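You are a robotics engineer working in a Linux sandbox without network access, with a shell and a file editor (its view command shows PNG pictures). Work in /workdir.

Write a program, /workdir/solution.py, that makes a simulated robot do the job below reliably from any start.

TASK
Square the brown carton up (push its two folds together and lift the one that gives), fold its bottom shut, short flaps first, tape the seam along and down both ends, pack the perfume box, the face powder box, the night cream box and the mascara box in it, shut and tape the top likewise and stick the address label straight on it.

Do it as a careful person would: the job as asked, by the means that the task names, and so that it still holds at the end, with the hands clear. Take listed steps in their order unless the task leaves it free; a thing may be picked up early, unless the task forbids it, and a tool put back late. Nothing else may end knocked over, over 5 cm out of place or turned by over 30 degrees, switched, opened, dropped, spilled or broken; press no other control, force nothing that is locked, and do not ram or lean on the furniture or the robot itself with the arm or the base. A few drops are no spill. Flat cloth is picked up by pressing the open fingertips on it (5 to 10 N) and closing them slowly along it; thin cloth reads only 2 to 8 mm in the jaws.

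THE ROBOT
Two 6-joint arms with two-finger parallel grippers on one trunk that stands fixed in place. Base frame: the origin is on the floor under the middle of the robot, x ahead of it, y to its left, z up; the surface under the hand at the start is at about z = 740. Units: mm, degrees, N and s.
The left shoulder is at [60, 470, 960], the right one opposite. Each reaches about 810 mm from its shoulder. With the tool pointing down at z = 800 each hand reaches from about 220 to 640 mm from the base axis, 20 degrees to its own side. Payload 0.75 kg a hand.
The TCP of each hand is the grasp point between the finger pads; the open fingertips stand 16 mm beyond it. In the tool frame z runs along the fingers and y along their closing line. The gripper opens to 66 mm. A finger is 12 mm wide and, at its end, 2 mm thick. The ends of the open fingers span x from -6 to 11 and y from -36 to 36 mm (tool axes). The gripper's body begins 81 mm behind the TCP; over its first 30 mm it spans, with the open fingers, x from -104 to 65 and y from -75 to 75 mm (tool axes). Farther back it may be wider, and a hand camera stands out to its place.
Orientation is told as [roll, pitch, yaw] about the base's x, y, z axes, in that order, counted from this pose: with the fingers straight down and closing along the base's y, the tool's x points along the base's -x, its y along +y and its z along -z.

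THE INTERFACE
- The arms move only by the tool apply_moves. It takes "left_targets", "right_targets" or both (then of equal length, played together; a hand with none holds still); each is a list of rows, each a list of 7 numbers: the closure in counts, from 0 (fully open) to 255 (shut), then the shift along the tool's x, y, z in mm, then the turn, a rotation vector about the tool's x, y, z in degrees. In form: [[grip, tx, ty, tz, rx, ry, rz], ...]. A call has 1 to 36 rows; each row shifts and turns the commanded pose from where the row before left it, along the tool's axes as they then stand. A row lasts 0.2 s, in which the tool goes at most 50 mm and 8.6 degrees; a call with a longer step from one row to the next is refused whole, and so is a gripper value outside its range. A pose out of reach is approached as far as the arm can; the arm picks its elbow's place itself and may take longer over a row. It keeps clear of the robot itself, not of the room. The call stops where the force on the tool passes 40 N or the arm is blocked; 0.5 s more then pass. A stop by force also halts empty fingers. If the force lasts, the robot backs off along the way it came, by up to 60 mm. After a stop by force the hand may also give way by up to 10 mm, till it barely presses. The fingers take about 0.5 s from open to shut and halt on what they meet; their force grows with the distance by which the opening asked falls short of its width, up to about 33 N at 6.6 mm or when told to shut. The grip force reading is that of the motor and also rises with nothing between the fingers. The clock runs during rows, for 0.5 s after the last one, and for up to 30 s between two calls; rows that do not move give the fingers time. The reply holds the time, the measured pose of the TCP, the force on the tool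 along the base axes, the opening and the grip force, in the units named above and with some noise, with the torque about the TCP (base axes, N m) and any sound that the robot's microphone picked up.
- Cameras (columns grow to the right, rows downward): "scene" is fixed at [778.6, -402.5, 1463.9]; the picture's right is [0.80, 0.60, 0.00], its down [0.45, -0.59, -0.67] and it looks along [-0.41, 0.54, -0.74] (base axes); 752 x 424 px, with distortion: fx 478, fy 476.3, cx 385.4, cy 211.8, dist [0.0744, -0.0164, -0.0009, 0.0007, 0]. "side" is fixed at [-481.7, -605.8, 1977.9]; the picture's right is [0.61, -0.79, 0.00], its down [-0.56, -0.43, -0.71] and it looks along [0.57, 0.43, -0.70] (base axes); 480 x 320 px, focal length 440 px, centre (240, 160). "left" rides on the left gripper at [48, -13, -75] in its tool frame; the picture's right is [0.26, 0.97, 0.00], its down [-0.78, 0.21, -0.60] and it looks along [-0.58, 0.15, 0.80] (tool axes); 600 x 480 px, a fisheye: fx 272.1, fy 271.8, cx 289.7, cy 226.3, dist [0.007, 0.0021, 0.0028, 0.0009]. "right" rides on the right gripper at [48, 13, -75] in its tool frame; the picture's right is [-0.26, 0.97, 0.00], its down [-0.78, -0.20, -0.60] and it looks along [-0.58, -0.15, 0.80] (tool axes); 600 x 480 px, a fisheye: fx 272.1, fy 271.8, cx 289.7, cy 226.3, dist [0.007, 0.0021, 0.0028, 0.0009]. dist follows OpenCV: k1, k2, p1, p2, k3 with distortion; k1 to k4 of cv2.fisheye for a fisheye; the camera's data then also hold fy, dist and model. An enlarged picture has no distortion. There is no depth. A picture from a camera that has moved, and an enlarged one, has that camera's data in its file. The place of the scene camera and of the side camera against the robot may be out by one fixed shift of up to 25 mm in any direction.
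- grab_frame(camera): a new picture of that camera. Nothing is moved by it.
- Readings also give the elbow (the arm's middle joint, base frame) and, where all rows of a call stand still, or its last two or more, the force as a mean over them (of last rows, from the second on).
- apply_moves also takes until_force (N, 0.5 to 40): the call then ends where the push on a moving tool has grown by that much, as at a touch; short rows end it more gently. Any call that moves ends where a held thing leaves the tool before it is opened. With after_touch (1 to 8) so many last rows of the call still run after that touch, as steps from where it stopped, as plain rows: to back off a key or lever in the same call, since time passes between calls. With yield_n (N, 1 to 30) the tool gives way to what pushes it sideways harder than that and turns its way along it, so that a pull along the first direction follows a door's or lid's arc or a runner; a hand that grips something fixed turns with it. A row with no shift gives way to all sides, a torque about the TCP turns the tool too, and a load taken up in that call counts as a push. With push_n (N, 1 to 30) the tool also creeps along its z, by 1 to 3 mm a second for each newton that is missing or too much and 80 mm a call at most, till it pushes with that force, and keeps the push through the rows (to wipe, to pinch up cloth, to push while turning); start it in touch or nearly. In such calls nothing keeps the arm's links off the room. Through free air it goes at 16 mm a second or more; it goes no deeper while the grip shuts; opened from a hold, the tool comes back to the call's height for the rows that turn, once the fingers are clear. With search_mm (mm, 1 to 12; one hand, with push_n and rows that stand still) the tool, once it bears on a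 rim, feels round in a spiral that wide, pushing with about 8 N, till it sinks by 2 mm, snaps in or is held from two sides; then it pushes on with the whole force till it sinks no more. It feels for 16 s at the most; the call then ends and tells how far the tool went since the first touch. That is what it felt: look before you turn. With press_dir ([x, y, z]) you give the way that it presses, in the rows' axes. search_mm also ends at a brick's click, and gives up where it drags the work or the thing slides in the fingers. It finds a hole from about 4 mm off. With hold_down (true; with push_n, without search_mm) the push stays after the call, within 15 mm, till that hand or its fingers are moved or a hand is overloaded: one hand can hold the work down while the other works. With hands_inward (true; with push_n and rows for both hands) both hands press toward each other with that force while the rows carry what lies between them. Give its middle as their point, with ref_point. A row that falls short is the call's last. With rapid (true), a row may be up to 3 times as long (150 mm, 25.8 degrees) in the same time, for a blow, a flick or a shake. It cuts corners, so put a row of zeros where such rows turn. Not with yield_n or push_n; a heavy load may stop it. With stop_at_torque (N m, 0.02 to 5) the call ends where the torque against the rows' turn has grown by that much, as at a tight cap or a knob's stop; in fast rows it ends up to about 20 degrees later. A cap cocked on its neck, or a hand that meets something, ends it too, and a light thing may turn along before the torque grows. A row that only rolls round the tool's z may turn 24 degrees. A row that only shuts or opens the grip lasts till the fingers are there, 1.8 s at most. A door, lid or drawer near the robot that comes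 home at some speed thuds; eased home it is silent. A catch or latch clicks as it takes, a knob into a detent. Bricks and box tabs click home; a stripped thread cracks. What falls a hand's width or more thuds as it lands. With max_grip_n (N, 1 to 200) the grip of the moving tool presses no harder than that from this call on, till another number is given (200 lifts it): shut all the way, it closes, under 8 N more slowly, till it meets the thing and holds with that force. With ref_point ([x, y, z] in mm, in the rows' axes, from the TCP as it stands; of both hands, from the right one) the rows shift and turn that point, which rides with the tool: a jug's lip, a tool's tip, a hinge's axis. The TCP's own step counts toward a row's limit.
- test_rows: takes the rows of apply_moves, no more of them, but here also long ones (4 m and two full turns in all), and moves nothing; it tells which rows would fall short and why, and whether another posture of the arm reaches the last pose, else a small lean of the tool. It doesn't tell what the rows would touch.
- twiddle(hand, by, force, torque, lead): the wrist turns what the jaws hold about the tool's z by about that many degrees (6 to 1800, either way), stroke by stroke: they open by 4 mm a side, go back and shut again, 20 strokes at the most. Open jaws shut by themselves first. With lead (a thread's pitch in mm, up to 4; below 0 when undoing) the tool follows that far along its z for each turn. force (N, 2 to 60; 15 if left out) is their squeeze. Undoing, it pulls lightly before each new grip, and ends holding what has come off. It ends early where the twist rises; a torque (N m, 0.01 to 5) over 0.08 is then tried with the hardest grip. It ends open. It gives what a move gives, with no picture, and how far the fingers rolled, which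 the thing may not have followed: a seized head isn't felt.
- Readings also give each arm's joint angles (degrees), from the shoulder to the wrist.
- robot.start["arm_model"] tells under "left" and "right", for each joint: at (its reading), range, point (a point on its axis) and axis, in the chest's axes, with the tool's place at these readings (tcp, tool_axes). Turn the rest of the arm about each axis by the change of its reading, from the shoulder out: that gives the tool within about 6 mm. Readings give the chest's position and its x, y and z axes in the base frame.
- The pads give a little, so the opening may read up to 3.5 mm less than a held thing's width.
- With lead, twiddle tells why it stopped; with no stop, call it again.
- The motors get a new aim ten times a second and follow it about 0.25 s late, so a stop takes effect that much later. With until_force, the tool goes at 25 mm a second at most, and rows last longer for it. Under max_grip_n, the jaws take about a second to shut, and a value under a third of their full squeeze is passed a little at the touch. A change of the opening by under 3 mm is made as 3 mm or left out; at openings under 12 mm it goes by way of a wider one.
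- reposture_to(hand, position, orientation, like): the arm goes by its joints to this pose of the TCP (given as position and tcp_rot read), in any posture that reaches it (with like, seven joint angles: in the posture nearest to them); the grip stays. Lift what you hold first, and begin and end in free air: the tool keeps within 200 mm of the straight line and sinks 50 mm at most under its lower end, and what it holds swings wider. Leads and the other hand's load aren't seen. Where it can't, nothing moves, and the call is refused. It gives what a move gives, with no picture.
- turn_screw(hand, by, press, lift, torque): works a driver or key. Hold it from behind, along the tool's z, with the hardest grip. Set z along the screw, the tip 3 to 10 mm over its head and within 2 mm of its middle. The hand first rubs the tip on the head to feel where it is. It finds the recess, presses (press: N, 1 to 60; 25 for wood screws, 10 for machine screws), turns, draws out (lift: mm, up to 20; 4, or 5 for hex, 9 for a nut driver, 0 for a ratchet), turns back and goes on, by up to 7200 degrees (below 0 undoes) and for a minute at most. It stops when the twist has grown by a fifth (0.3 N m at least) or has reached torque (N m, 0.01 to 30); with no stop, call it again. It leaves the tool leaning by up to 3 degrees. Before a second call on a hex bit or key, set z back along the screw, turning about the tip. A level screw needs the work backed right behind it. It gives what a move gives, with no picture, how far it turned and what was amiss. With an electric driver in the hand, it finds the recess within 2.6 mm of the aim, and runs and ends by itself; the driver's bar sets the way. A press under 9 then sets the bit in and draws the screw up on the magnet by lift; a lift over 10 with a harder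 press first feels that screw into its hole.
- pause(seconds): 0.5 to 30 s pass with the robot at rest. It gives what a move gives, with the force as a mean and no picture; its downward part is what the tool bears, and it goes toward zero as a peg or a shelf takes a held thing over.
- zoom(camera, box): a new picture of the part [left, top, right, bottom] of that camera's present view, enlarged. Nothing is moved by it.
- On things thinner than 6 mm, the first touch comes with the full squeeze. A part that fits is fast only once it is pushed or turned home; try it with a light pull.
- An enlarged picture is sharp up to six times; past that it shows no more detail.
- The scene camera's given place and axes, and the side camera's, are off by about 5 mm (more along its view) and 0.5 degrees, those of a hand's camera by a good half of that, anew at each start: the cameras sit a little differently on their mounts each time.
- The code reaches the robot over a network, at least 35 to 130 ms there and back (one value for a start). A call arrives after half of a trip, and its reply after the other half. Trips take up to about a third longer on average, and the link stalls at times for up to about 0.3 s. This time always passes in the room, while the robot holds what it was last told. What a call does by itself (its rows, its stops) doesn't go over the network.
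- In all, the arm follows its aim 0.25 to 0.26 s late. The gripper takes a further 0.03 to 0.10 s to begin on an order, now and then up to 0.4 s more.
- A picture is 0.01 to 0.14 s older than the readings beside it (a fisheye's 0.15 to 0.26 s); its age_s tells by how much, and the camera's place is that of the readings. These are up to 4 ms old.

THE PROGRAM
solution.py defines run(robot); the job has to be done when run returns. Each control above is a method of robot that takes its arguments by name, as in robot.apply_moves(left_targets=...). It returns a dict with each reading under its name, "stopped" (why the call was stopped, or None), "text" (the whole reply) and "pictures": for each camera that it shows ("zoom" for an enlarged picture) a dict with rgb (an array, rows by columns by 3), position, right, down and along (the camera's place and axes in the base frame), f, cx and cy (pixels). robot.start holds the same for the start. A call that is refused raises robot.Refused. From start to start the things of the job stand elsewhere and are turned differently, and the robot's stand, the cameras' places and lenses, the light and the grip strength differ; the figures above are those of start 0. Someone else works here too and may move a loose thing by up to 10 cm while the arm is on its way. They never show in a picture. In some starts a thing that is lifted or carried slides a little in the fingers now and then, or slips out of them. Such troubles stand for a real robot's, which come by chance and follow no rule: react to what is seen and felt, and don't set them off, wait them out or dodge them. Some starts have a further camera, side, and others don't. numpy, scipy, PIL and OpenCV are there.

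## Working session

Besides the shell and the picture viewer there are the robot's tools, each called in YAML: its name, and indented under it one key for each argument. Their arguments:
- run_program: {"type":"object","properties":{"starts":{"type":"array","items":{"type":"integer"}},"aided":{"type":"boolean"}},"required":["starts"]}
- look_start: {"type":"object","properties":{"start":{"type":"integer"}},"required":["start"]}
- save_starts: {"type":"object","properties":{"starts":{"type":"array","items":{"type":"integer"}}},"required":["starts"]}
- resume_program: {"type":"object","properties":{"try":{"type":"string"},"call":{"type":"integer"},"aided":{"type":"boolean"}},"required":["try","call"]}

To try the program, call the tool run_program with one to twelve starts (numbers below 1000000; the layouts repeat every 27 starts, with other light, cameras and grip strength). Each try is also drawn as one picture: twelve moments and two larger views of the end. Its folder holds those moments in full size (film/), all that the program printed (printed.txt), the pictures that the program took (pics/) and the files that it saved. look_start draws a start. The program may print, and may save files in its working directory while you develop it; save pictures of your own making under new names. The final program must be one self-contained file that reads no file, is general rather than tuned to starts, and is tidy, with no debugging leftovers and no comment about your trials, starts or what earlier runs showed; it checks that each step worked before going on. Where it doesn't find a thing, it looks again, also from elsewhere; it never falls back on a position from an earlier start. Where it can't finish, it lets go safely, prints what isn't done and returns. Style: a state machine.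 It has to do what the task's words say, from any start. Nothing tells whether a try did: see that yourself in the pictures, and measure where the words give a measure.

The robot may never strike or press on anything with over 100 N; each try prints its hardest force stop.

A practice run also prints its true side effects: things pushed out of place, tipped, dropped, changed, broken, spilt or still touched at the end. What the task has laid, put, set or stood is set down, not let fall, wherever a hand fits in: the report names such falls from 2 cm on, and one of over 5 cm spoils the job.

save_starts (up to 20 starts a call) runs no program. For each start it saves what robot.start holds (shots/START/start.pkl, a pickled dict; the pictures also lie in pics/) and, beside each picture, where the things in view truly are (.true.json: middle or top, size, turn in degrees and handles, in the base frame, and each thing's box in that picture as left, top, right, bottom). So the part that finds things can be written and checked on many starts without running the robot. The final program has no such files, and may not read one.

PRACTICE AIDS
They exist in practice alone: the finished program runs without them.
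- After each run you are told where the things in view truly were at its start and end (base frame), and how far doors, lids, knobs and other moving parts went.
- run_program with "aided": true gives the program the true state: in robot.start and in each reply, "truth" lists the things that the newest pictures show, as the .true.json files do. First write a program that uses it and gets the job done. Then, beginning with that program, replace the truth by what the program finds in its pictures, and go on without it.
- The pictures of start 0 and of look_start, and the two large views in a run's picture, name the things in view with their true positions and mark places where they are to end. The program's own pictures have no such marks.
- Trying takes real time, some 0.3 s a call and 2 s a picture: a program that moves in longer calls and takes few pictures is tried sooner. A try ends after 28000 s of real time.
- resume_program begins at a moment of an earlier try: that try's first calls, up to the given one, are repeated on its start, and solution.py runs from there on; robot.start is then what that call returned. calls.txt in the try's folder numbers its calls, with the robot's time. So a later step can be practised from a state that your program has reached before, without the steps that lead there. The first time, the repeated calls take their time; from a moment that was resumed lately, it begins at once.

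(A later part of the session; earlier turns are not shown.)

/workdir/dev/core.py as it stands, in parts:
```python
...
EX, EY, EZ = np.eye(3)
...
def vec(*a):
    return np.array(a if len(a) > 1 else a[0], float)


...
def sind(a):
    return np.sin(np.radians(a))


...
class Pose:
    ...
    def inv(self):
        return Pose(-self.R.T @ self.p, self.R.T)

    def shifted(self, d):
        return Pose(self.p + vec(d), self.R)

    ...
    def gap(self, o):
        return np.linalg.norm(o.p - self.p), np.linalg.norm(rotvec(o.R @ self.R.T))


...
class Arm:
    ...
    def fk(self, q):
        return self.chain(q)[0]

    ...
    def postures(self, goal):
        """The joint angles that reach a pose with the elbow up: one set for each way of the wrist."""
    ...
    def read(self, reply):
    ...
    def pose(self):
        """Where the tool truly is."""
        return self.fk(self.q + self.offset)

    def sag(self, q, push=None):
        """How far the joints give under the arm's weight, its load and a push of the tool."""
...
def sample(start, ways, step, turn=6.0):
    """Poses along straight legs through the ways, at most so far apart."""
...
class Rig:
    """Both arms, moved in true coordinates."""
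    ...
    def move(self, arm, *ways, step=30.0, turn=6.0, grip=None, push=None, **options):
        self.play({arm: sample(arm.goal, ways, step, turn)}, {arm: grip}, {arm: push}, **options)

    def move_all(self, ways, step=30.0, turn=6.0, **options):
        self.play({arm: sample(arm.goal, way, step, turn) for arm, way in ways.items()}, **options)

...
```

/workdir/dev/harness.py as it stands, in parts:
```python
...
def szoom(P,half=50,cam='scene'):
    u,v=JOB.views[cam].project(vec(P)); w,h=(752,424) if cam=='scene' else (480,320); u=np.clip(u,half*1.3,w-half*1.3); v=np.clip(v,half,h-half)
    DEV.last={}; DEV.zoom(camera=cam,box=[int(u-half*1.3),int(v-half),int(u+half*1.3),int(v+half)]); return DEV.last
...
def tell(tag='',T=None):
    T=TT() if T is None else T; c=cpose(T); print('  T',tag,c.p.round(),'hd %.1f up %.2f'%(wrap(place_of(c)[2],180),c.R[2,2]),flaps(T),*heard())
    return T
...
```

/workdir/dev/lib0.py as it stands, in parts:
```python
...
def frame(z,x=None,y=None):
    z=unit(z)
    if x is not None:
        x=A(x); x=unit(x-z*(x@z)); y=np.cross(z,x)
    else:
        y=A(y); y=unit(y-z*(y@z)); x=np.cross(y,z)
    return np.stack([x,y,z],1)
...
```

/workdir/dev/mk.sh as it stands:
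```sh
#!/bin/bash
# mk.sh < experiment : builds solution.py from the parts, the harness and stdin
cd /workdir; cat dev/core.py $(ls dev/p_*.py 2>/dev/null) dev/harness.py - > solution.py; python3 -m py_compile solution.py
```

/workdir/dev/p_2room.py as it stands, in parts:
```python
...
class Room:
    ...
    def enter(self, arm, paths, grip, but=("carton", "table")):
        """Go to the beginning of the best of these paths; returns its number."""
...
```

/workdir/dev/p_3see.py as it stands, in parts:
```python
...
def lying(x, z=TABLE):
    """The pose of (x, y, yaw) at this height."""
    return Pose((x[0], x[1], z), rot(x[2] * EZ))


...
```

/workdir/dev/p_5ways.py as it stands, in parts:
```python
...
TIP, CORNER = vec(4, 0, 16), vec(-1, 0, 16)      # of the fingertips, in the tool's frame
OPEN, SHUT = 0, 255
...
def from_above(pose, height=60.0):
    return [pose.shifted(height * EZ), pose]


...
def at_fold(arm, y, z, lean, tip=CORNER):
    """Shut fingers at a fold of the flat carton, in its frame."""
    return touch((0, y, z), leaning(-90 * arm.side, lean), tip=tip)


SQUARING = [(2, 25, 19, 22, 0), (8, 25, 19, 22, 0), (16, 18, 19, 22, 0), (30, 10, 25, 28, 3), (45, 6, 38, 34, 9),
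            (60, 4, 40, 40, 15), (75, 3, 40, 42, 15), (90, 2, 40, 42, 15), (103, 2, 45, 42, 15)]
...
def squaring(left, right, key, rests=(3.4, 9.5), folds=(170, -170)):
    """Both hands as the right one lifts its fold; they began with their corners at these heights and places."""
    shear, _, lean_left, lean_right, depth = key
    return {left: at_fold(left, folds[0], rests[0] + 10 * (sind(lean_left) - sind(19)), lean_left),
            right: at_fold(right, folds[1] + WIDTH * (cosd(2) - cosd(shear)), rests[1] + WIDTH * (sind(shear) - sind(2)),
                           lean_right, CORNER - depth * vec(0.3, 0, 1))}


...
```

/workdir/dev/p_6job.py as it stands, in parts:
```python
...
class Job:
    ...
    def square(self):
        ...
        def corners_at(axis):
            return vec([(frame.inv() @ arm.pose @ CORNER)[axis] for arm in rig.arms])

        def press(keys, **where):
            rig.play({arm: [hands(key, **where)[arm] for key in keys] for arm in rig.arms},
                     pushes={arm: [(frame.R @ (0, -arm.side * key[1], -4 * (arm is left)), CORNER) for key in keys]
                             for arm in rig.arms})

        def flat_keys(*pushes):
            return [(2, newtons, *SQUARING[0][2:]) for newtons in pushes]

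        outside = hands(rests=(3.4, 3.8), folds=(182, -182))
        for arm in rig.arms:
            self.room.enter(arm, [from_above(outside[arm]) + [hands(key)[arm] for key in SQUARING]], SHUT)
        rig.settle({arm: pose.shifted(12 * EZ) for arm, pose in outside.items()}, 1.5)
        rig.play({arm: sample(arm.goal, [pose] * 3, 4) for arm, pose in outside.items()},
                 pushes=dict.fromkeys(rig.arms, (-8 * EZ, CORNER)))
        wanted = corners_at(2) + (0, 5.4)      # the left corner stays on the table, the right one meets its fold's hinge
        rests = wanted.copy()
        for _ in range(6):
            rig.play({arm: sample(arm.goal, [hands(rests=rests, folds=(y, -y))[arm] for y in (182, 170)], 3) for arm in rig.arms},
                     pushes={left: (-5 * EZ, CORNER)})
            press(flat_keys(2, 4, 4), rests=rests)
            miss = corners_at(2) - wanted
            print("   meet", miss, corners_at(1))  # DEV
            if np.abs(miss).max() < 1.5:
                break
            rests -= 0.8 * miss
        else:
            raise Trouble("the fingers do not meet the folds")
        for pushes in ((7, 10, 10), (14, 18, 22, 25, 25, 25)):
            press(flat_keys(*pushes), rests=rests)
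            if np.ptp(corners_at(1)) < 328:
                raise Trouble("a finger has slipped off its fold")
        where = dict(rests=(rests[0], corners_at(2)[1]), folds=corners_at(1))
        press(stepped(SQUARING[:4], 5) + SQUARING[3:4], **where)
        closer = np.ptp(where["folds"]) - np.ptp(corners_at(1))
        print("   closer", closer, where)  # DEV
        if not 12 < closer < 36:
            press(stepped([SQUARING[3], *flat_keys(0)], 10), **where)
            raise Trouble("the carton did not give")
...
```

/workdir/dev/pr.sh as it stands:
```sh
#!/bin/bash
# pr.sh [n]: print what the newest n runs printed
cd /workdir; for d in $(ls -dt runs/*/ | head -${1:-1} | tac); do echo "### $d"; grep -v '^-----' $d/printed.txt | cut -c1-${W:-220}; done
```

```bash
cd /workdir; W=170 dev/pr.sh | grep -v "learn" ; dev/pr.sh | grep learn | tail -8
```

```text
### runs/079_start6/
restored (np.float64(0.4949242261056075), '/workdir/runs/077_start6/snap_386.key', 386, 704.4)
== square (call 386, 704 s)
   enter left 0 [ 16.  33.  92.  23.  54. -94.] [   7.   46.   93.   57.   57. -129.] 21
      387 [ -2.6 182.   61.7] [ -19.8 -569.5  374.2] goal [ -0.  182.   63.4] [ -20.7 -567.3  372. ] F [-4.  2.  1.] [3. 0. 2.]
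   enter right 0 [ 38.  37.  85.  22.  44. -59.] [ 47.  57.  42.  31.  49. -50.] 2
      388 [ -2.4 181.9  61.7] [  39.7 -503.4  463.3] goal [ -0.  182.   63.4] [  39.2 -504.1  468. ] F [-4.  2.  1.] [-3. -1. -3.]
      389 [ -2.4 181.9  61.7] [  -0.2 -181.5   62.4] goal [ -0.  182.   63.4] [  -0.  -182.    63.8] F [-4.  2.  1.] [1. 1. 2.]
      390 [ -1.7 180.8  12.9] [   0.1 -182.    16.2] goal [ -0.  182.   15.4] [  -0.  -182.    15.8] F [-0. -0.  2.] [-1. -1.  1.]
      391 [ -0.5 181.7  12.4] [  -0.6 -182.3   14.5] goal [ -0.  182.   15.4] [  -0.  -182.    15.8] F [ 3. -1. -3.] [-2. -2.  1.]
      392 [ -0.8 182.5  14. ] [  -0.7 -182.8   14.4] goal [ -0.  182.   15.4] [  -0.  -182.    15.8] F [ 6. -2. -4.] [ 1.  0. -2.]
      393 [  0.2 182.1  15.5] [  -0.7 -182.    14.7] goal [ -0.  182.   15.4] [  -0.  -182.    15.8] F [ 5. -2. -4.] [ 3.  2. -2.]
      394 [ -2.3 183.7   3.7] [  -3.3 -185.1    3. ] goal [ -0.  182.    3.4] [  -0.  -182.     3.8] F [-9.  5. 14.] [-6. -7. 15.]
      395 [  1.6 182.    3.7] [   3.8 -168.3   11.8] goal [ -0.  170.    3.7] [  -0.  -170.     8.4] F [-11.   8.  12.] [-5. -3.  1.]
      396 [  3.3 174.7   3.8] [  -2.5 -162.4   13.4] goal [ -0.  170.    3.7] [  -0.  -170.     8.4] F [-2.  5.  3.] [-5. -5.  4.]
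   meet [0.1 5. ] [ 174.7 -162.4]
      397 [  0.6 177.1   3.9] [   2.5 -168.4    7.7] goal [ -0.  170.    3.6] [  -0.  -170.     4.4] F [-11.   7.  10.] [-4. -4.  2.]
      398 [  1.6 176.3   3.8] [   2.1 -166.7    8.5] goal [ -0.  170.    3.6] [  -0.  -170.     4.4] F [-5.  8.  8.] [-2. -6.  1.]
   meet [0.1 0.1] [ 176.3 -166.7]
      399 [  2.2 176.    3.8] [   3.1 -166.4    9.5] goal [ -0.  170.    3.6] [  -0.  -170.     4.4] F [-3. 12.  6.] [-0. -9.  2.]
   [400 stop: stopped in row 6 (left hand): the arm was blocked (hand on something o]
      401 [  1.8 176.3   4. ] [   2.7 -166.8    9.2] goal [  1.8 176.3   4. ] [   2.7 -166.8    9.2] F [-3.  1.  0.] [-2. -2. -0.]
square: stopped in row 6 (left hand): the arm was blocked (hand on something outside); the commanded pose is now the measured one
  T  [482. 104. 752.] hd 78.3 up -0.25 bw=178 fb=0 lb=0 lt=0 lw=2 rb=0 rt=0 rw=2
== end at drag (call 408, 738 s)
   learn left [-13. -39.  14.  -6. -27.  16.] [-1.  1.  1.  1. -1. -1.] [ 13.  28. -24. -14.  -6.  25.] [ 6. 68. 53. 19.  9. 27.]
   learn right [-1.  5. -0.  9. -0. 10.] [ 1.  1.  1.  1. -1. -1.] [ 34. -18. -33. -22.  25.  35.] [ 4. 57. 47. 11.  4. 20.]
   learn left [-15. -40.  13.  29.  14. -28.] [-1. -1.  1. -1. -1.  1.] [  7.   8. -17. -17. -20.  33.] [ 9. 59. 57. 17. 16. 23.]
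   learn right [ -1. -13.  -2.  -4.  -2. -47.] [ 1.  1.  1.  1. -1.  1.] [ 34. -15. -33. -17.  25.  40.] [ 4. 59. 47. 13.  4. 17.]
   learn left [ -6. -12.  -4.  32.   5.  -6.] [-1. -1.  1.  1.  1. -1.] [ -1. -12. -10.  -3. -13.  19.] [13. 69. 60. 10. 12. 16.]
   learn right [ -4. -12.   2.  29. -15. -31.] [ 1. -1.  1.  1. -1. -1.] [ 34. -22. -34. -20.  24.  17.] [ 4. 55. 47. 12.  4.  6.]
   learn left [ 10.   6. -17. -37.  19.  26.] [-1. -1.  1.  1.  1. -1.] [ -4. -18. -12.  14. -10.  16.] [15. 72. 59. 18. 14. 18.]
   learn right [ -4. -15.   7.   1. -10.  18.] [ 1. -1.  1.  1. -1. -1.] [ 34. -28. -33.  -5.  16.   1.] [ 4. 58. 47. 19.  8. 13.]
```

```bash
cd /workdir; cat dev/geo.py | head -30; cat > /tmp/b.py <<'E'
exec(open('/workdir/dev/geo.py').read())
def rep(arm,pose,F):
    q=[q for q in arm.postures(pose) if q[4]>0][0]; s0=arm.sag(q); s=arm.sag(q,(vec(F),CORNER)); a=arm.fk(q-s)
    print(arm.name,F,'dq',(-s).round(1),'gap',np.round(pose.gap(a),1))
for nm,fr in (('079',lying((471.6,90.9,-6.8))),('032',lying((460,41,0)))):
    print(nm)
    for F in (18,22,25):
        for arm,p in squaring(L,R,SQUARING[0],folds=(174,-168)).items(): rep(arm,fr@p,(fr.R@vec(0,-arm.side*F,-3*(arm is L))).round(1))
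E
python3 /tmp/b.py
```

```text
"""offline geometry checks"""
exec(open('/workdir/dev/ol.py').read())
st=pickle.load(open('/workdir/shots/1/start.pkl','rb'))
class RB: start=st
g=Rig(RB); L,R=g.arms; room=Room(g)
def hand(pose,w,notip=0):
    f=fingers(w); f=np.vstack([f,(f[8:]+f[:-8])/2]); return placed(pose,np.vstack([PALM,f[f[:,2]<16-notip]]))
NAMES=[a+b for a in 'RFLN' for b in('wall','up','dn')]
def cgap(blocks,pose,w,but=()):
    b=hand(pose,w); d={n:gap(k,b) for n,k in zip(NAMES,blocks)}
    k=min((n for n in d if n not in but),key=d.get); 
    return '%s %.0f'%(k,d[k])+''.join(' [%s %.0f]'%(n,gap(blocks[NAMES.index(n)],hand(pose,w,15))) for n in but)
def hh(pl,wl,pr,wr):
    a,b=hand(pl,wl),hand(pr,wr); return round((cdist(a[:,:3],b[:,:3])-a[:,3:]-b[:,3]).min())
def ent(a,ways):
    e=a.entries(dense(ways)); return 'slack %d '%min(a.slack(w) for w in ways)+' | '.join('%s..%s room %d'%(q.min(0).round().astype(int),q.max(0).round().astype(int),room.clearance(a,q,30,None,('table',))) for q in e)
079
left [ -2.1 -17.9  -3. ] dq [ 5.6 -0.9 -0.5  2.3  0.2 -0. ] gap [53.1  4.6]
right [ 2.1 17.9  0. ] dq [ 4.2 -1.7 -1.4  1.9 -0.8 -0. ] gap [52.7  4.9]
left [ -2.6 -21.8  -3. ] dq [ 6.8 -0.9 -0.5  2.9  0.3 -0. ] gap [64.4  5.5]
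right [ 2.6 21.8  0. ] dq [ 5.1 -1.8 -1.6  2.3 -1.   0. ] gap [62.5  5.8]
left [ -3.  -24.8  -3. ] dq [ 7.7 -0.9 -0.6  3.3  0.3 -0. ] gap [73.1  6.3]
right [ 3.  24.8  0. ] dq [ 5.8 -1.9 -1.8  2.6 -1.1  0. ] gap [70.   6.4]
032
left [  0. -18.  -3.] dq [ 4.9 -1.  -0.8  2.1 -0.1 -0. ] gap [46.8  4.2]
right [ 0. 18.  0.] dq [ 4.9 -1.5 -1.1  2.2 -0.4  0. ] gap [54.4  4.8]
left [  0. -22.  -3.] dq [ 6.  -1.1 -1.   2.5 -0.1 -0. ] gap [56.7  5. ]
right [ 0. 22.  0.] dq [ 6.  -1.6 -1.3  2.6 -0.5  0. ] gap [65.3  5.7]
left [  0. -25.  -3.] dq [ 6.8 -1.2 -1.1  2.9 -0.2 -0. ] gap [64.2  5.6]
right [ 0. 25.  0.] dq [ 6.8 -1.7 -1.4  3.  -0.5  0. ] gap [73.5  6.3]
```

```bash
cd /workdir; python3 - <<'E'
p='dev/p_5ways.py'; s=open(p).read()
s=s.replace("SQUARING = [(2, 25, 19, 22, 0), (8, 25, 19, 22, 0), (16, 18, 19, 22, 0)","SQUARING = [(2, 20, 19, 22, 0), (8, 20, 19, 22, 0), (16, 16, 19, 22, 0)")
open(p,'w').write(s)
p='dev/p_6job.py'; s=open(p).read()
s=s.replace('''        rests = wanted.copy()
''','''        rests = wanted - (0, 2.5)
''')
s=s.replace('''        for pushes in ((7, 10, 10), (14, 18, 22, 25, 25, 25)):
            press(flat_keys(*pushes), rests=rests)
''','''        for pushes in ((7, 10, 10), (14, 17, 20, 20, 20)):
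            press(flat_keys(*pushes), rests=rests, folds=corners_at(1))
''')
open(p,'w').write(s)
E
dev/mk.sh <<'E'
END='fold_short_flaps'
def before(j):
    rig=j.rig; frame=lying(j.flat); _play=Rig.play
    def play(s,*a,**k):
        try: _play(s,*a,**k)
        finally:
            if j.state=='square' and 'free' not in k: print('     ',DEV.n,*[(frame.inv()@x.pose@CORNER) for x in s.arms],'F',*[x.force.round() for x in s.arms])
    Rig.play=play
def after(j):
    global END
    if j.troubles.total()>T0[0]: END=j.state
    tell()
T0=[1]
E
```

```text
(no output)
```

resume_program:
  try: "077_start6"
  call: 388
  aided: true

```text
start 6: the program ran to its end; ended at 738 s after 21 calls; force stops 0; side effects: none; picture: runs/080_start6/film.png
truly, at the start (base frame, mm): brown carton middle [414.0, 111.0, 742.0], turned -11.0 degrees; perfume box middle [448.0, 323.0, 757.0], turned 32.0 degrees; brown carton inside top [406.0, 72.0, 813.0], turned -11.0 degrees; face powder box middle [319.0, -188.0, 752.0], turned -19.0 degrees; night cream box middle [650.0, 291.0, 758.0], turned -28.0 degrees; mascara box middle [366.0, -92.0, 751.0], turned 139.0 degrees; address label middle [512.0, -186.0, 815.0], turned -61.0 degrees; brown carton left top flap middle [400.0, 193.0, 748.0], turned to 0.0 degrees (shut 90.0, open 0.0); brown carton front top flap middle [430.0, 191.0, 742.0], turned to 0.0 degrees (shut 90.0, open 0.0); brown carton left wall middle [385.0, 117.0, 748.0], turned to 2.0 degrees (shut 90.0, open 0.0); brown carton left bottom flap middle [369.0, 41.0, 748.0], turned to 0.0 degrees (shut 90.0, open 0.0); brown carton front bottom flap middle [398.0, 31.0, 742.0], turned to 0.0 degrees (shut 90.0, open 0.0); brown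 carton back top flap middle [567.0, 163.0, 751.0], turned to 0.0 degrees (shut 90.0, open 0.0); brown carton back wall middle [551.0, 83.0, 751.0], turned to 178.0 degrees (shut 90.0, open 0.0); brown carton back bottom flap middle [535.0, 4.0, 751.0], turned to 0.0 degrees (shut 90.0, open 0.0); red tape gun middle [507.0, 484.0, 769.0], turned 6.0 degrees
truly, at the end (base frame, mm): brown carton middle [482.0, 162.0, 744.0], turned -96.0 degrees; perfume box middle [415.0, 573.0, 757.0], turned 65.0 degrees; brown carton inside top [443.0, 165.0, 816.0], turned -96.0 degrees; face powder box middle [328.0, 304.0, 752.0], turned 138.0 degrees; night cream box middle [388.0, 361.0, 758.0], turned 21.0 degrees; mascara box middle [312.0, 513.0, 751.0], turned -161.0 degrees; address label middle [512.0, -187.0, 815.0], turned -61.0 degrees; brown carton left wall middle [485.0, 192.0, 751.0], turned to 2.0 degrees (shut 90.0, open 0.0); brown carton right wall middle [463.0, -7.0, 743.0], turned to 2.0 degrees (shut 90.0, open 0.0); brown carton back wall middle [467.0, 23.0, 750.0], turned to 178.0 degrees (shut 90.0, open 0.0); brown carton left bottom flap middle [409.0, 201.0, 751.0], turned to 0.2 degrees (shut 90.0, open 0.0); brown carton left top flap middle [562.0, 183.0, 751.0], turned to 0.3 degrees (shut 90.0, open 0.0); brown carton right bottom flap middle [386.0, 2.0, 743.0], turned to -0.0 degrees (shut 90.0, open 0.0); brown carton right top flap middle [540.0, -15.0, 743.0], turned to 0.3 degrees (shut 90.0, open 0.0); label feeder middle [567.0, -157.0, 777.0], turned -61.0 degrees; brown carton back bottom flap middle [386.0, 32.0, 749.0], turned to 0.5 degrees (shut 90.0, open 0.0)
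truly, parts that move: brown carton left top flap turns from 90 (shut) to 0 (open) degrees: 0 at the start, 0 to 0.3 on the way, 0.3 at the end; brown carton front top flap turns from 90 (shut) to 0 (open) degrees: 0 at the start, 0 to 0 on the way, 0 at the end; brown carton left wall turns from 90 (shut) to 0 (open) degrees: 2 at the start, 2 to 2 on the way, 2 at the end; brown carton left bottom flap turns from 90 (shut) to 0 (open) degrees: 0 at the start, 0 to 0.2 on the way, 0.2 at the end; brown carton front bottom flap turns from 90 (shut) to 0 (open) degrees: 0 at the start, 0 to 0 on the way, 0 at the end; brown carton back top flap turns from 90 (shut) to 0 (open) degrees: 0 at the start, -0.2 to 0 on the way, 0 at the end; brown carton back wall turns from 90 (shut) to 0 (open) degrees: 178 at the start, 178 to 178 on the way, 178 at the end; brown carton back bottom flap turns from 90 (shut) to 0 (open) degrees: 0 at the start, 0 to 0.5 on the way, 0.5 at the end
.7] F [-1.  8.  9.] [ 4.  3. -2.]
   closer 46.61405984397118 {'rests': (np.float64(3.6118186507970957), np.float64(10.60640668514694)), 'folds': array([ 177.3, -164.6])}
      400 [ -1.1 173.5   4. ] [  -1.2 -161.4   13.6] F [-0. -0. -0.] [-4. -4.  2.]
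square: the carton did not give
  T  [475.  87. 741.] hd 88.7 up 0.25 bb=0 bw=178 lb=0 lt=0 lw=2 rb=0 rt=0 rw=2
== end at drag (call 407, 738 s)
------------------------------------------------------------------------------------------------------------------------------------------------------------------------------------------------------------------------------------------------------------------------------------------------------------------------------------------------------------------------------------------------------------------------------------------------------------------------------------------------------------------------------------------------------------------------------------------------------------------------------------------------------------------------------------------------------------------------------------------------------------------------------------------------------------------------------------------------------------------------------------------------------------------------------------------------------------------------------------------------------------------------------------------------------------------------------------------------------------------------------------------------------------------------------------------------------------------------------------------------------------------------------------------------------------------------------------------------------------------------------------------------------------------------------------------------------------------------------------------------------------------------------------------------------------------------------------------------------------------------------------------------------------------------------------------------------------------------------------------------------------------------------------------------------------------------------------------------------------------------------------------------------------------------------------------------------------------------------------------------------------------------------------------------------------------------------------------------------------------------------------------------------------------------------------
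```

```bash
cd /workdir; W=170 dev/pr.sh
```

```text
### runs/080_start6/
restored (np.float64(0.4949242261056075), '/workdir/runs/077_start6/snap_386.key', 386, 704.4)
== square (call 386, 704 s)
   enter left 0 [ 16.  33.  92.  23.  54. -94.] [   7.   46.   93.   57.   57. -129.] 21
   enter right 0 [ 38.  37.  85.  22.  44. -59.] [ 47.  57.  42.  31.  49. -50.] 2
      394 [ -4.8 183.1   3.6] [  -3.5 -185.9    3. ] F [-6.  3. 16.] [-8. -9. 17.]
      395 [ -2.2 181.8   3.6] [   3.4 -170.3    8.3] F [-14.  10.  16.] [-4. -4.  2.]
      396 [  1.8 176.6   3.9] [   0.2 -165.9    9.1] F [-4.  7.  5.] [-2. -5.  1.]
   meet [0.2 0.7] [ 176.6 -165.9]
      397 [  0.8 176.9   4.1] [   2.4 -165.3    9.8] F [7. 8. 4.] [ -6. -14.   2.]
      398 [ -0.  177.3   4.1] [   3.4 -164.6   10.6] F [ 9. 17.  3.] [ -5. -22.   2.]
      399 [ -6.5 168.5   4.9] [ -18.9 -126.8   74.7] F [-1.  8.  9.] [ 4.  3. -2.]
   closer 46.61405984397118 {'rests': (np.float64(3.6118186507970957), np.float64(10.60640668514694)), 'folds': array([ 177.3, -164.6])}
      400 [ -1.1 173.5   4. ] [  -1.2 -161.4   13.6] F [-0. -0. -0.] [-4. -4.  2.]
square: the carton did not give
  T  [475.  87. 741.] hd 88.7 up 0.25 bb=0 bw=178 lb=0 lt=0 lw=2 rb=0 rt=0 rw=2
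== end at drag (call 407, 738 s)
```

```bash
cd /workdir; ls -d runs/03[01]* runs/01[3-5]*; awk '/^def run/{p=1} p' runs/031_start1/solution.py | cut -c1-240; grep -v '^-----' runs/031_start1/printed.txt | cut -c1-200 | head -60
```

```text
runs/013_start1
runs/014_start1
runs/015_start1
runs/030_start1
runs/031_start1
def run(robot):
    g=mkrig(robot); L,R=g.arms
    box=[170,110,470,330]; C=(-6,0,16)
    def tl(y,z,t): return Pose((395,y,z),tool_axes((0,-sind(t),-cosd(t)),y=(1,0,0)))@Pose((6,0,-16))
    def tr(y,z,t): return Pose((395,y,z),tool_axes((0,sind(t),-cosd(t)),y=(-1,0,0)))@Pose((6,0,-16))
    g.set_grip(L,255); g.set_grip(R,255)
    g.move_both([tl(215,860,0)],[tr(-145,860,0)],free=True)
    for a,hl,b,hr in((22,0,22,0),(22,0,22,4.5),(22,0,35,0),(22,0,35,2.5),(35,0,35,2.5),(10,0,22,4.5),(22,2,22,6),(22,0,22,2.5),(0,0,0,0)):
        T=truth(g,'scene',box,0); y0=T['c left wall']['centre'][1]+70
        l0=tl(y0+8,740+11*sind(a),a); r0=tr(y0-348,740+11*sind(b),b)
        g.move_both([l0.shifted((0,0,40)),l0.shifted((0,0,12))],[r0.shifted((0,0,40)),r0.shifted((0,0,12))],step=15,free=True)
        g.play({L:sample(L.goal,[l0],4)+[l0]*2,R:sample(R.goal,[r0],4)+[r0]*2},pushes={L:((0,0,-8),C),R:((0,0,-8),C)})
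        zl,zr=(L.pose@C)[2],(R.pose@C)[2]
        l1=tl(y0,zl+hl,a); r1=tr(y0-340,zr+hr,b)
        dl,dr=-2*(hl==0),-2*(hr==0)
        g.play({L:sample(L.goal,[l1.shifted((0,6,0)),l1],3),R:sample(R.goal,[r1.shifted((0,-6,0)),r1],3)},pushes={L:((0,0,dl),C),R:((0,0,dr),C)})
        print(a,hl,b,hr,'touch',round(zl-740,1),round(zr-740,1))
        for F in (8,16,22,28):
            s=g.play({L:[l1]*3,R:[r1]*3},pushes={L:((0,-F,dl),C),R:((0,F,dr),C)})
            T=truth(g,'scene',box,0); w=[(T[k]['now'],T[k]['centre'][2]) for k in('c left wall','c right wall') if k in T]
            print('   ',F,s or '',(L.pose@C-(395,y0,zl))[1:],(R.pose@C-(395,y0-340,zr))[1:],L.force[1:],R.force[1:],w)
            if s or w[0][0]>3: break
        g.play({L:[l1]*2,R:[r1]*2})
        g.move_both([l1.shifted((0,8,5)),l1.shifted((0,8,60))],[r1.shifted((0,-8,5)),r1.shifted((0,-8,60))],step=15)
        T=truth(g,'scene',box,0); print('    rest',T['c left wall']['now'])
        if T['c left wall']['now']>2.3:
            p=tl(y0-200,750,0); g.move(L,p.shifted((0,0,60)),p,step=20,push=((0,0,-5),C)); g.move(L,p.shifted((0,0,60)))
    end()
22 0 22 0 touch 7.1 4.3
    8  [-0.2  0.2] [6.7 0.5] [9.8 8.9] [-5.9  3.2] [(2.0, 749.0), (2.0, 744.0)]
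    16  [-0.4  0.2] [6.7 0.5] [14.2  4.2] [-13.2   3.8] [(2.0, 749.0), (2.0, 744.0)]
    22  [-0.6  0.2] [6.7 0.4] [19.5  2.6] [-18.3   2.1] [(2.0, 749.0), (2.0, 744.0)]
    28  [-1.4  0.6] [5.8 0.4] [26.1  3.2] [-24.2   2.5] [(2.0, 749.0), (2.0, 744.0)]
    rest 2.0
22 0 22 4.5 touch 7.0 4.3
    8  [-1.9  0.3] [5.3 4.6] [7.4 2.9] [-7.1  1. ] [(2.2, 749.0), (2.2, 745.0)]
    16  [-2.5  0.3] [5.1 4.9] [13.8  2.2] [-14.2   1.7] [(2.6, 750.0), (2.6, 745.0)]
    22  [-2.6  0.3] [5.  4.9] [19.3  1.4] [-18.5   1.5] [(2.7, 750.0), (2.7, 745.0)]
    28  [-3.   0.5] [4.9 5.2] [25.4  1.7] [-25.5   1.8] [(2.8, 750.0), (2.8, 745.0)]
    rest 2.0
22 0 35 0 touch 6.9 7.8
    8  [-2.9  0.5] [3.9 0.4] [8.9 8.5] [-7.4  4.8] [(2.0, 749.0), (2.0, 744.0)]
    16  [-3.6  0.5] [3.6 0.2] [13.  3.] [-12.9   2.6] [(2.0, 749.0), (2.0, 744.0)]
    22  [-3.5  0.5] [3.9 0.4] [20.6  4.7] [-19.   3.] [(2.0, 749.0), (2.0, 744.0)]
    28  [-3.5  0.5] [4.  0.4] [24.9  2.7] [-24.2   2.8] [(2.0, 749.0), (2.0, 744.0)]
    rest 2.0
22 0 35 2.5 touch 6.9 7.6
    8  [-0.8  0.5] [6.3 2.7] [7.9 4.8] [-5.3  1.3] [(2.0, 749.0), (2.0, 744.0)]
    16  [-1.2  0.4] [6.1 2.7] [14.2  3.4] [-13.2   2. ] [(2.0, 749.0), (2.0, 744.0)]
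    22  [-1.4  0.4] [6.3 3.1] [19.5  1.9] [-17.7   1.3] [(2.8, 750.0), (2.8, 745.0)]
    28  [-1.8  0.6] [5.9 2.9] [25.6  2.2] [-25.2   1.4] [(2.8, 750.0), (2.8, 745.0)]
    rest 2.0
35 0 35 2.5 touch 10.2 7.6
    8  [-3.3  0.8] [4.  3.1] [5.4 3.2] [-6.6  2.5] [(2.0, 748.0), (2.0, 744.0)]
    16  [-3.1  0.8] [4.3 3.1] [13.3  1.9] [-13.4   1.7] [(2.0, 748.0), (2.0, 744.0)]
    22  [-3.4  1. ] [4.2 2.9] [19.8  2.1] [-19.4   2. ] [(2.0, 748.0), (2.0, 744.0)]
    28  [-3.3  0.9] [4.3 3. ] [25.9  2.1] [-25.4   1.9] [(2.0, 748.0), (2.0, 744.0)]
    rest 2.0
10 0 22 4.5 touch 3.8 4.1
    8  [-2.5  0.3] [4.  5.6] [9.  1.7] [-8.8  1.5] [(2.0, 748.0), (2.0, 744.0)]
    16  [-2.5  0.2] [4.2 5.7] [15.2  1.5] [-15.6   1.6] [(2.0, 748.0), (2.0, 744.0)]
    22  [-2.7  0.3] [4.5 5.8] [21.1  1.6] [-20.9   1.9] [(2.6, 749.0), (2.6, 745.0)]
    28  [-2.6  0.2] [4.8 5.9] [27.8  2.4] [-25.3   1.7] [(2.7, 749.0), (2.7, 745.0)]
    rest 2.0
22 2 22 6 touch 6.9 4.2
    8  [-5.   4.5] [5.2 7.1] [5.6 3.2] [-7.2  1.1] [(2.0, 748.0), (2.0, 744.0)]
    16  [-6.5  4.9] [5.6 7.2] [11.8  6.3] [-12.3   1.1] [(2.0, 748.0), (2.0, 744.0)]
    22  [-7.7  5.5] [5.9 7.2] [17.2  7.1] [-17.5   1.4] [(2.0, 748.0), (2.0, 744.0)]
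    28  [-9.9  7. ] [7.3 7.7] [21.8  8.2] [-22.8   1.3] [(2.0, 748.0), (2.0, 744.0)]
    rest 2.0
22 0 22 2.5 touch 7.0 4.0
    8  [-1.1  0.4] [5.8 1.4] [7.7 4.1] [-6.8  1.2] [(2.0, 749.0), (2.0, 744.0)]
    16  [-1.4  0.4] [5.4 1.6] [13.5  2.5] [-13.9   1.5] [(2.0, 749.0), (2.0, 744.0)]
    22  [-1.4  0.3] [5.6 1.6] [20.7  2.6] [-20.1   1.9] [(2.0, 749.0), (2.0, 744.0)]
    28  [-1.3  0.3] [5.9 2. ] [25.9  2.5] [-23.9   1.6] [(2.0, 749.0), (2.0, 744.0)]
    rest 2.0
0 0 0 0 touch 1.4 -1.9
    8  [-3.2  0.8] [-1.4  0.4] [8.2 2.5] [-11.1   5.6] [(2.0, 748.0), (2.0, 744.0)]
    16  [-2.9  0.8] [-1.1  0.3] [16.4  1. ] [-19.    5.8] [(2.0, 748.0), (2.0, 744.0)]
    22  [-2.8  0.8] [-1.   0.3] [23.8  1.2] [-24.4   7.3] [(2.0, 748.0), (2.0, 744.0)]
    28  [-2.7  0.8] [-0.8  0.2] [28.5  1.4] [-30.4   7.6] [(2.0, 748.0), (2.0, 744.0)]
    rest 2.0
```

```bash
cd /workdir; dev/mk.sh <<'E'
END='square'
def before(j):
    rig=j.rig; left,right=rig.arms; frame=lying(j.flat)
    def C(a): return (frame.inv()@a.pose@CORNER)
    def hands(a,b,za,zb,ya,yb): return {left:frame@at_fold(left,ya,za,a),right:frame@at_fold(right,yb,zb,b)}
    for arm,p in hands(19,22,3.6,4,186,-182).items(): j.room.enter(arm,[from_above(p)],SHUT)
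    ya,yb=175,-167
    for a,b,targets in ((19,22,(3.5,4.5,5.5)),(23,22,(3.8,4.8)),(23,30,(1.6,2.4,3.2,4.0)),(19,30,(2.0,3.0)),(27,30,(2.0,3.0))):
        out=hands(a,b,11*sind(a),11*sind(b),ya+10,yb-10)
        rig.move_all({arm:[p.shifted(12*EZ)] for arm,p in out.items()},8)
        rig.play({arm: sample(arm.goal,[p]*3,4) for arm,p in out.items()},pushes=dict.fromkeys(rig.arms,(-6*EZ,CORNER)))
        za,zb=C(left)[2],C(right)[2]; print('leans',a,b,'touch %.1f %.1f'%(za,zb)); bias=-2
        def press(Fs): 
            h=hands(a,b,za,zb+t+bias,ya,yb); rig.play({arm:[h[arm]]*len(Fs) for arm in rig.arms},pushes={arm:[(frame.R@(0,-arm.side*F,-3*(arm is left)),CORNER) for F in Fs] for arm in rig.arms})
        for t in targets:
            for _ in range(5):
                rig.play({arm: sample(arm.goal,[hands(a,b,za,zb+t+bias,ya+d,yb-d)[arm] for d in (8,0)],3) for arm in rig.arms},pushes={left:(-3*EZ,CORNER)})
                press((2,4,4)); miss=C(right)[2]-zb-t
                if abs(miss)<.5: break
                bias-=.7*miss
            ya,yb=C(left)[1],C(right)[1]; s='  t %.1f n%d D %.1f |'%(t,_,ya-yb)
            for F in (4,9,13,17,21):
                press((F,F,F)); T=szoom(frame@vec(0,90,8),14) if F>4 else {}; w=float(str(T.get('c left wall',T.get('c right wall',{'now':0}))['now']).split()[0])
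                s+=' %d: L%.1f R%.1f %.1f'%(F,C(left)[2]-za,C(right)[2]-zb,w)
                if w>2.25: break
            print(s); press((10,4,0))
E
```

```text
(no output)
```

resume_program:
  try: "077_start6"
  call: 388
  aided: true

```text
start 6: the program ran to its end; ended at 897 s after 191 calls; force stops 0; side effects: pc carton is still touched; pc carton right is still touched; pc carton back is still touched; pc carton left is still touched; picture: runs/081_start6/film.png
truly, at the start (base frame, mm): brown carton middle [414.0, 111.0, 742.0], turned -11.0 degrees; perfume box middle [448.0, 323.0, 757.0], turned 32.0 degrees; brown carton inside top [406.0, 72.0, 813.0], turned -11.0 degrees; face powder box middle [319.0, -188.0, 752.0], turned -19.0 degrees; night cream box middle [650.0, 291.0, 758.0], turned -28.0 degrees; mascara box middle [366.0, -92.0, 751.0], turned 139.0 degrees; address label middle [512.0, -186.0, 815.0], turned -61.0 degrees; brown carton left top flap middle [400.0, 193.0, 748.0], turned to 0.0 degrees (shut 90.0, open 0.0); brown carton front top flap middle [430.0, 191.0, 742.0], turned to 0.0 degrees (shut 90.0, open 0.0); brown carton left wall middle [385.0, 117.0, 748.0], turned to 2.0 degrees (shut 90.0, open 0.0); brown carton left bottom flap middle [369.0, 41.0, 748.0], turned to 0.0 degrees (shut 90.0, open 0.0); brown carton front bottom flap middle [398.0, 31.0, 742.0], turned to 0.0 degrees (shut 90.0, open 0.0); brown carton back top flap middle [567.0, 163.0, 751.0], turned to 0.0 degrees (shut 90.0, open 0.0); brown carton back wall middle [551.0, 83.0, 751.0], turned to 178.0 degrees (shut 90.0, open 0.0); brown carton back bottom flap middle [535.0, 4.0, 751.0], turned to 0.0 degrees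 (shut 90.0, open 0.0); red tape gun middle [507.0, 484.0, 769.0], turned 6.0 degrees
truly, at the end (base frame, mm): brown carton middle [501.0, 182.0, 743.0], turned -96.0 degrees; perfume box middle [415.0, 573.0, 757.0], turned 65.0 degrees; brown carton inside top [462.0, 186.0, 814.0], turned -96.0 degrees; face powder box middle [328.0, 304.0, 752.0], turned 138.0 degrees; night cream box middle [388.0, 361.0, 758.0], turned 21.0 degrees; mascara box middle [312.0, 513.0, 751.0], turned -161.0 degrees; address label middle [512.0, -187.0, 815.0], turned -61.0 degrees; brown carton left wall middle [505.0, 212.0, 749.0], turned to 2.1 degrees (shut 90.0, open 0.0); brown carton right wall middle [482.0, 13.0, 744.0], turned to 2.1 degrees (shut 90.0, open 0.0); brown carton left bottom flap middle [428.0, 220.0, 749.0], turned to 0.2 degrees (shut 90.0, open 0.0); brown carton right bottom flap middle [405.0, 22.0, 744.0], turned to -0.0 degrees (shut 90.0, open 0.0); brown carton back wall middle [486.0, 43.0, 750.0], turned to 177.9 degrees (shut 90.0, open 0.0); brown carton left top flap middle [582.0, 203.0, 749.0], turned to 0.2 degrees (shut 90.0, open 0.0); brown carton right top flap middle [559.0, 4.0, 744.0], turned to 0.3 degrees (shut 90.0, open 0.0); brown carton back bottom flap middle [405.0, 52.0, 750.0], turned to 0.4 degrees (shut 90.0, open 0.0); brown carton front bottom flap middle [421.0, 191.0, 743.0], turned to 0.0 degrees (shut 90.0, open 0.0)
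truly, parts that move: brown carton left top flap turns from 90 (shut) to 0 (open) degrees: 0 at the start, 0 to 0.3 on the way, 0.2 at the end; brown carton front top flap turns from 90 (shut) to 0 (open) degrees: 0 at the start, 0 to 0 on the way, 0 at the end; brown carton left wall turns from 90 (shut) to 0 (open) degrees: 2 at the start, 2 to 2.5 on the way, 2.1 at the end; brown carton left bottom flap turns from 90 (shut) to 0 (open) degrees: 0 at the start, 0 to 0.2 on the way, 0.2 at the end; brown carton front bottom flap turns from 90 (shut) to 0 (open) degrees: 0 at the start, 0 to 0 on the way, 0 at the end; brown carton back top flap turns from 90 (shut) to 0 (open) degrees: 0 at the start, -0.2 to 0 on the way, -0.2 at the end; brown carton back wall turns from 90 (shut) to 0 (open) degrees: 178 at the start, 177.5 to 178 on the way, 177.9 at the end; brown carton back bottom flap turns from 90 (shut) to 0 (open) degrees: 0 at the start, 0 to 0.5 on the way, 0.4 at the end
3 R1.9 2.0 13: L0.3 R2.1 2.0 17: L0.3 R2.4 2.1 21: L0.3 R2.8 2.2
  t 3.0 n1 D 343.2 | 4: L2.5 R2.5 0.0 9: L2.7 R2.5 2.0 13: L2.7 R2.6 2.0 17: L2.7 R2.8 2.0 21: L3.6 R2.9 2.1
leans 27 30 touch 4.8 5.2
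  t 2.0 n0 D 341.9 | 4: L0.6 R1.7 0.0 9: L0.5 R2.4 2.5
  t 3.0 n1 D 342.1 | 4: L0.3 R2.7 0.0 9: L0.5 R1.9 2.0 13: L0.5 R1.8 2.0 17: L0.5 R1.9 2.0 21: L0.7 R1.8 2.3
== end at square (call 577, 897 s)
------------------------------------------------------------------------------------------------------------------------------------------------------------------------------------------------------------------------------------------------------------------------------------------------------------------------------------------------------------------------------------------------------------------------------------------------------------------------------------------------------------------------------------------------------------------------------------------------------------------------------------------------------------------------------------------------------------------------------------------------------------------------------------------------------------------------------------------------------------------------------------------------------------------------------------------------------------------------------------------------------------------------------------------------------------------------------------------------------------------------------------------------------------------------------------------------------------------------------------------------------------------------------------------------------------------------------------------------------------------------------------------------------------------------------------------------------------------------------------------------------------------------------------------------------------------------------------------------------------------------------------------------------------------------------------------------------------------------------------------------------------------------------------------------------------------------------------------------------------------------------------------------------------------------------------------------------------------------------------------------------------------------------------------------------------------------------------------------------------------------------------------------------------------------------------
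```

```bash
cd /workdir; W=170 dev/pr.sh
```

```text
### runs/081_start6/
restored (np.float64(0.4949242261056075), '/workdir/runs/077_start6/snap_386.key', 386, 704.4)
   enter left 0 [ 16.  33.  92.  23.  54. -95.] [ 16.  40.  93.  26.  47. -99.] 47
   enter right 0 [ 38.  37.  85.  22.  44. -59.] [ 38.  44.  85.  26.  38. -64.] 2
leans 19 22 touch 3.5 3.2
  t 3.5 n1 D 342.9 | 4: L0.5 R2.4 0.0 9: L0.5 R4.0 2.0 13: L0.6 R4.2 2.0 17: L0.6 R4.3 2.0 21: L0.6 R4.7 2.1
  t 4.5 n2 D 342.6 | 4: L0.5 R5.0 0.0 9: L0.6 R5.6 2.0 13: L0.6 R6.0 2.0 17: L0.6 R6.1 2.0 21: L0.6 R6.4 2.0
  t 5.5 n3 D 342.7 | 4: L0.6 R6.0 0.0 9: L0.6 R6.0 2.0 13: L0.5 R6.3 2.0 17: L0.5 R6.4 2.0 21: L0.6 R6.4 2.0
leans 23 22 touch 4.0 3.2
  t 3.8 n1 D 344.3 | 4: L0.5 R3.9 0.0 9: L0.6 R4.2 2.0 13: L0.6 R4.8 2.2 17: L0.6 R5.0 2.4
  t 4.8 n0 D 342.9 | 4: L1.7 R4.4 0.0 9: L1.8 R4.5 2.0 13: L1.9 R5.1 2.0 17: L2.1 R5.1 2.0 21: L3.5 R5.1 2.2
leans 23 30 touch 4.1 5.0
  t 1.6 n1 D 344.2 | 4: L0.4 R1.4 0.0 9: L0.3 R1.7 2.0 13: L0.4 R2.0 2.1 17: L0.4 R2.0 2.1 21: L0.4 R2.2 2.1
  t 2.4 n1 D 342.2 | 4: L3.1 R2.4 0.0 9: L3.1 R2.4 2.0 13: L3.1 R2.4 2.0 17: L3.6 R2.7 2.0 21: L4.6 R3.3 2.1
  t 3.2 n0 D 340.7 | 4: L3.7 R3.5 0.0 9: L3.7 R3.9 2.0 13: L4.5 R4.2 2.0 17: L5.1 R4.6 2.0 21: L5.1 R4.7 2.0
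  t 4.0 n4 D 342.5 | 4: L0.6 R3.8 0.0 9: L0.6 R3.1 2.0 13: L0.6 R3.0 2.0 17: L0.6 R3.0 2.0 21: L0.6 R3.1 2.0
leans 19 30 touch 3.7 5.1
  t 2.0 n0 D 344.9 | 4: L0.3 R2.2 0.0 9: L0.3 R1.9 2.0 13: L0.3 R2.1 2.0 17: L0.3 R2.4 2.1 21: L0.3 R2.8 2.2
  t 3.0 n1 D 343.2 | 4: L2.5 R2.5 0.0 9: L2.7 R2.5 2.0 13: L2.7 R2.6 2.0 17: L2.7 R2.8 2.0 21: L3.6 R2.9 2.1
leans 27 30 touch 4.8 5.2
  t 2.0 n0 D 341.9 | 4: L0.6 R1.7 0.0 9: L0.5 R2.4 2.5
  t 3.0 n1 D 342.1 | 4: L0.3 R2.7 0.0 9: L0.5 R1.9 2.0 13: L0.5 R1.8 2.0 17: L0.5 R1.9 2.0 21: L0.7 R1.8 2.3
== end at square (call 577, 897 s)
```

```bash
cd /workdir; dev/mk.sh <<'E'
END='square'
def before(j):
    rig=j.rig; left,right=rig.arms; frame=lying(j.flat)
    def C(a): return (frame.inv()@a.pose@CORNER)
    def hands(a,b,za,zb,ya,yb): return {left:frame@at_fold(left,ya,za,a),right:frame@at_fold(right,yb,zb,b)}
    for arm,p in hands(19,22,3.6,4,186,-182).items(): j.room.enter(arm,[from_above(p)],SHUT)
    ya,yb=175,-167
    for a,b,targets in ((27,22,(3,4,5,6)),(27,30,(0.7,1.7,2.7,3.7)),(32,30,(1.7,2.7)),(22,30,(1.7,2.7)),(27,37,(.5,1.5)),(19,22,(4,5)),(23,22,(4,5))):
        out=hands(a,b,11*sind(a),11*sind(b),ya+10,yb-8)
        rig.move_all({arm:[p.shifted(12*EZ)] for arm,p in out.items()},8)
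        rig.play({arm: sample(arm.goal,[p]*3,4) for arm,p in out.items()},pushes=dict.fromkeys(rig.arms,(-6*EZ,CORNER)))
        za,zb=C(left)[2],C(right)[2]; print('leans',a,b,'touch %.1f %.1f'%(za,zb))
        for t in targets:
            rig.move(left,hands(a,b,za,0,ya+10,0)[left],step=4,push=(-5*EZ,CORNER)); bias=0
            for _ in range(9):
                rig.move(right,hands(a,b,0,zb+t+bias,0,yb-4)[right],step=4,free=True); miss=C(right)[2]-zb-t
                if abs(miss)<.35: break
            yb=C(right)[1]; s='  t %.1f n%d z %.1f'%(t,_,miss+t); ya=yb+341; g=right.goal
            rig.move(left,hands(a,b,za,0,ya,0)[left],step=2,push=(frame.R@(0,-4,-5),CORNER))
            s+=' met L%.1f R%.1f D%.1f |'%(C(left)[2]-za,C(right)[2]-zb,C(left)[1]-C(right)[1])
            def press(keys): rig.play({left:[hands(a,b,za,0,ya,0)[left]]*len(keys),right:[g.shifted(h*EZ) for F,h in keys]},pushes={left:[(frame.R@(0,-max(F+1,4),-5),CORNER) for F,h in keys],right:[(frame.R@(0,F,0),CORNER) for F,h in keys]})
            for keys in ([(2,0),(4,0),(6,1),(7,3),(7,5),(7,5)],[(11,5)]*3,[(15,5)]*3,[(20,5)]*3):
                press(keys); T=szoom(frame@vec(0,90,8),14); w=float(str(T.get('c left wall',T.get('c right wall',{'now':0}))['now']).split()[0])
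                s+=' %d: L%.1f R%.1f %.1f'%(keys[-1][0],C(left)[2]-za,C(right)[2]-zb,w)
                if w>3: break
            print(s); press([(10,3),(5,0),(0,0)]); ya,yb=C(left)[1],C(right)[1]
            if yb<-185: yb+=0
E
```

```text
(no output)
```

resume_program:
  try: "077_start6"
  call: 388
  aided: true

```text
start 6: the program ran to its end; ended at 791 s after 86 calls; force stops 1, the hardest at 46 N; side effects: pc carton back is still touched; picture: runs/082_start6/film.png
truly, at the start (base frame, mm): brown carton middle [414.0, 111.0, 742.0], turned -11.0 degrees; perfume box middle [448.0, 323.0, 757.0], turned 32.0 degrees; brown carton inside top [406.0, 72.0, 813.0], turned -11.0 degrees; face powder box middle [319.0, -188.0, 752.0], turned -19.0 degrees; night cream box middle [650.0, 291.0, 758.0], turned -28.0 degrees; mascara box middle [366.0, -92.0, 751.0], turned 139.0 degrees; address label middle [512.0, -186.0, 815.0], turned -61.0 degrees; brown carton left top flap middle [400.0, 193.0, 748.0], turned to 0.0 degrees (shut 90.0, open 0.0); brown carton front top flap middle [430.0, 191.0, 742.0], turned to 0.0 degrees (shut 90.0, open 0.0); brown carton left wall middle [385.0, 117.0, 748.0], turned to 2.0 degrees (shut 90.0, open 0.0); brown carton left bottom flap middle [369.0, 41.0, 748.0], turned to 0.0 degrees (shut 90.0, open 0.0); brown carton front bottom flap middle [398.0, 31.0, 742.0], turned to 0.0 degrees (shut 90.0, open 0.0); brown carton back top flap middle [567.0, 163.0, 751.0], turned to 0.0 degrees (shut 90.0, open 0.0); brown carton back wall middle [551.0, 83.0, 751.0], turned to 178.0 degrees (shut 90.0, open 0.0); brown carton back bottom flap middle [535.0, 4.0, 751.0], turned to 0.0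 degrees (shut 90.0, open 0.0); red tape gun middle [507.0, 484.0, 769.0], turned 6.0 degrees
truly, at the end (base frame, mm): brown carton middle [456.0, 166.0, 745.0], turned -90.0 degrees; perfume box middle [415.0, 573.0, 757.0], turned 65.0 degrees; brown carton inside top [417.0, 163.0, 817.0], turned -90.0 degrees; face powder box middle [328.0, 304.0, 752.0], turned 138.0 degrees; night cream box middle [388.0, 361.0, 758.0], turned 21.0 degrees; mascara box middle [312.0, 513.0, 751.0], turned -161.0 degrees; address label middle [512.0, -187.0, 815.0], turned -61.0 degrees; brown carton back wall middle [457.0, 26.0, 749.0], turned to 178.0 degrees (shut 90.0, open 0.0); brown carton right wall middle [458.0, -4.0, 742.0], turned to 2.0 degrees (shut 90.0, open 0.0); brown carton back bottom flap middle [376.0, 25.0, 749.0], turned to 0.3 degrees (shut 90.0, open 0.0); brown carton right bottom flap middle [380.0, -5.0, 742.0], turned to 0.1 degrees (shut 90.0, open 0.0); brown carton back top flap middle [539.0, 26.0, 749.0], turned to -0.3 degrees (shut 90.0, open 0.0); brown carton left wall middle [456.0, 196.0, 753.0], turned to 2.0 degrees (shut 90.0, open 0.0); brown carton left top flap middle [534.0, 196.0, 753.0], turned to -0.1 degrees (shut 90.0, open 0.0); brown carton front top flap middle [538.0, 167.0, 746.0], turned to 0.6 degrees (shut 90.0, open 0.0); brown carton left bottom flap middle [379.0, 195.0, 752.0], turned to 0.2 degrees (shut 90.0, open 0.0)
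truly, parts that move: brown carton left top flap turns from 90 (shut) to 0 (open) degrees: 0 at the start, -0.1 to 0.3 on the way, -0.1 at the end; brown carton front top flap turns from 90 (shut) to 0 (open) degrees: 0 at the start, 0 to 0.6 on the way, 0.6 at the end; brown carton left wall turns from 90 (shut) to 0 (open) degrees: 2 at the start, 2 to 2 on the way, 2 at the end; brown carton left bottom flap turns from 90 (shut) to 0 (open) degrees: 0 at the start, 0 to 0.2 on the way, 0.2 at the end; brown carton front bottom flap turns from 90 (shut) to 0 (open) degrees: 0 at the start, 0 to 0 on the way, 0 at the end; brown carton back top flap turns from 90 (shut) to 0 (open) degrees: 0 at the start, -0.4 to 0 on the way, -0.3 at the end; brown carton back wall turns from 90 (shut) to 0 (open) degrees: 178 at the start, 178 to 178 on the way, 178 at the end; brown carton back bottom flap turns from 90 (shut) to 0 (open) degrees: 0 at the start, 0 to 0.5 on the way, 0.3 at the end
,p in out.items()},pushes=dict.fromkeys(rig.arms,(-6*EZ,CORNER)))
  File "solution.py", line 328, in play
    self.regain(stopped, *self.arms)
  File "solution.py", line 338, in regain
    raise Stopped(why)
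<run_path>.Stopped: stopped in row 5 (right hand): the force on the tool passed its limit at 46 N (the readings are from after the stop); the commanded pose is now the measured one
 call 472
------------------------------------------------------------------------------------------------------------------------------------------------------------------------------------------------------------------------------------------------------------------------------------------------------------------------------------------------------------------------------------------------------------------------------------------------------------------------------------------------------------------------------------------------------------------------------------------------------------------------------------------------------------------------------------------------------------------------------------------------------------------------------------------------------------------------------------------------------------------------------------------------------------------------------------------------------------------------------------------------------------------------------------------------------------------------------------------------------------------------------------------------------------------------------------------------------------------------------------------------------------------------------------------------------------------------------------------------------------------------------------------------------------------------------------------------------------------------------------------------------------------------------------------------------------------------------------------------------------------------------------------------------------------------------------------------------------------------------------------------------------------------------------------------------------------------------------------------------------------------------------------------------------------------------------------------------------------------------------------------------------------------------------------------------------------------------------------------------------------------------------------------------------------------------------
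```

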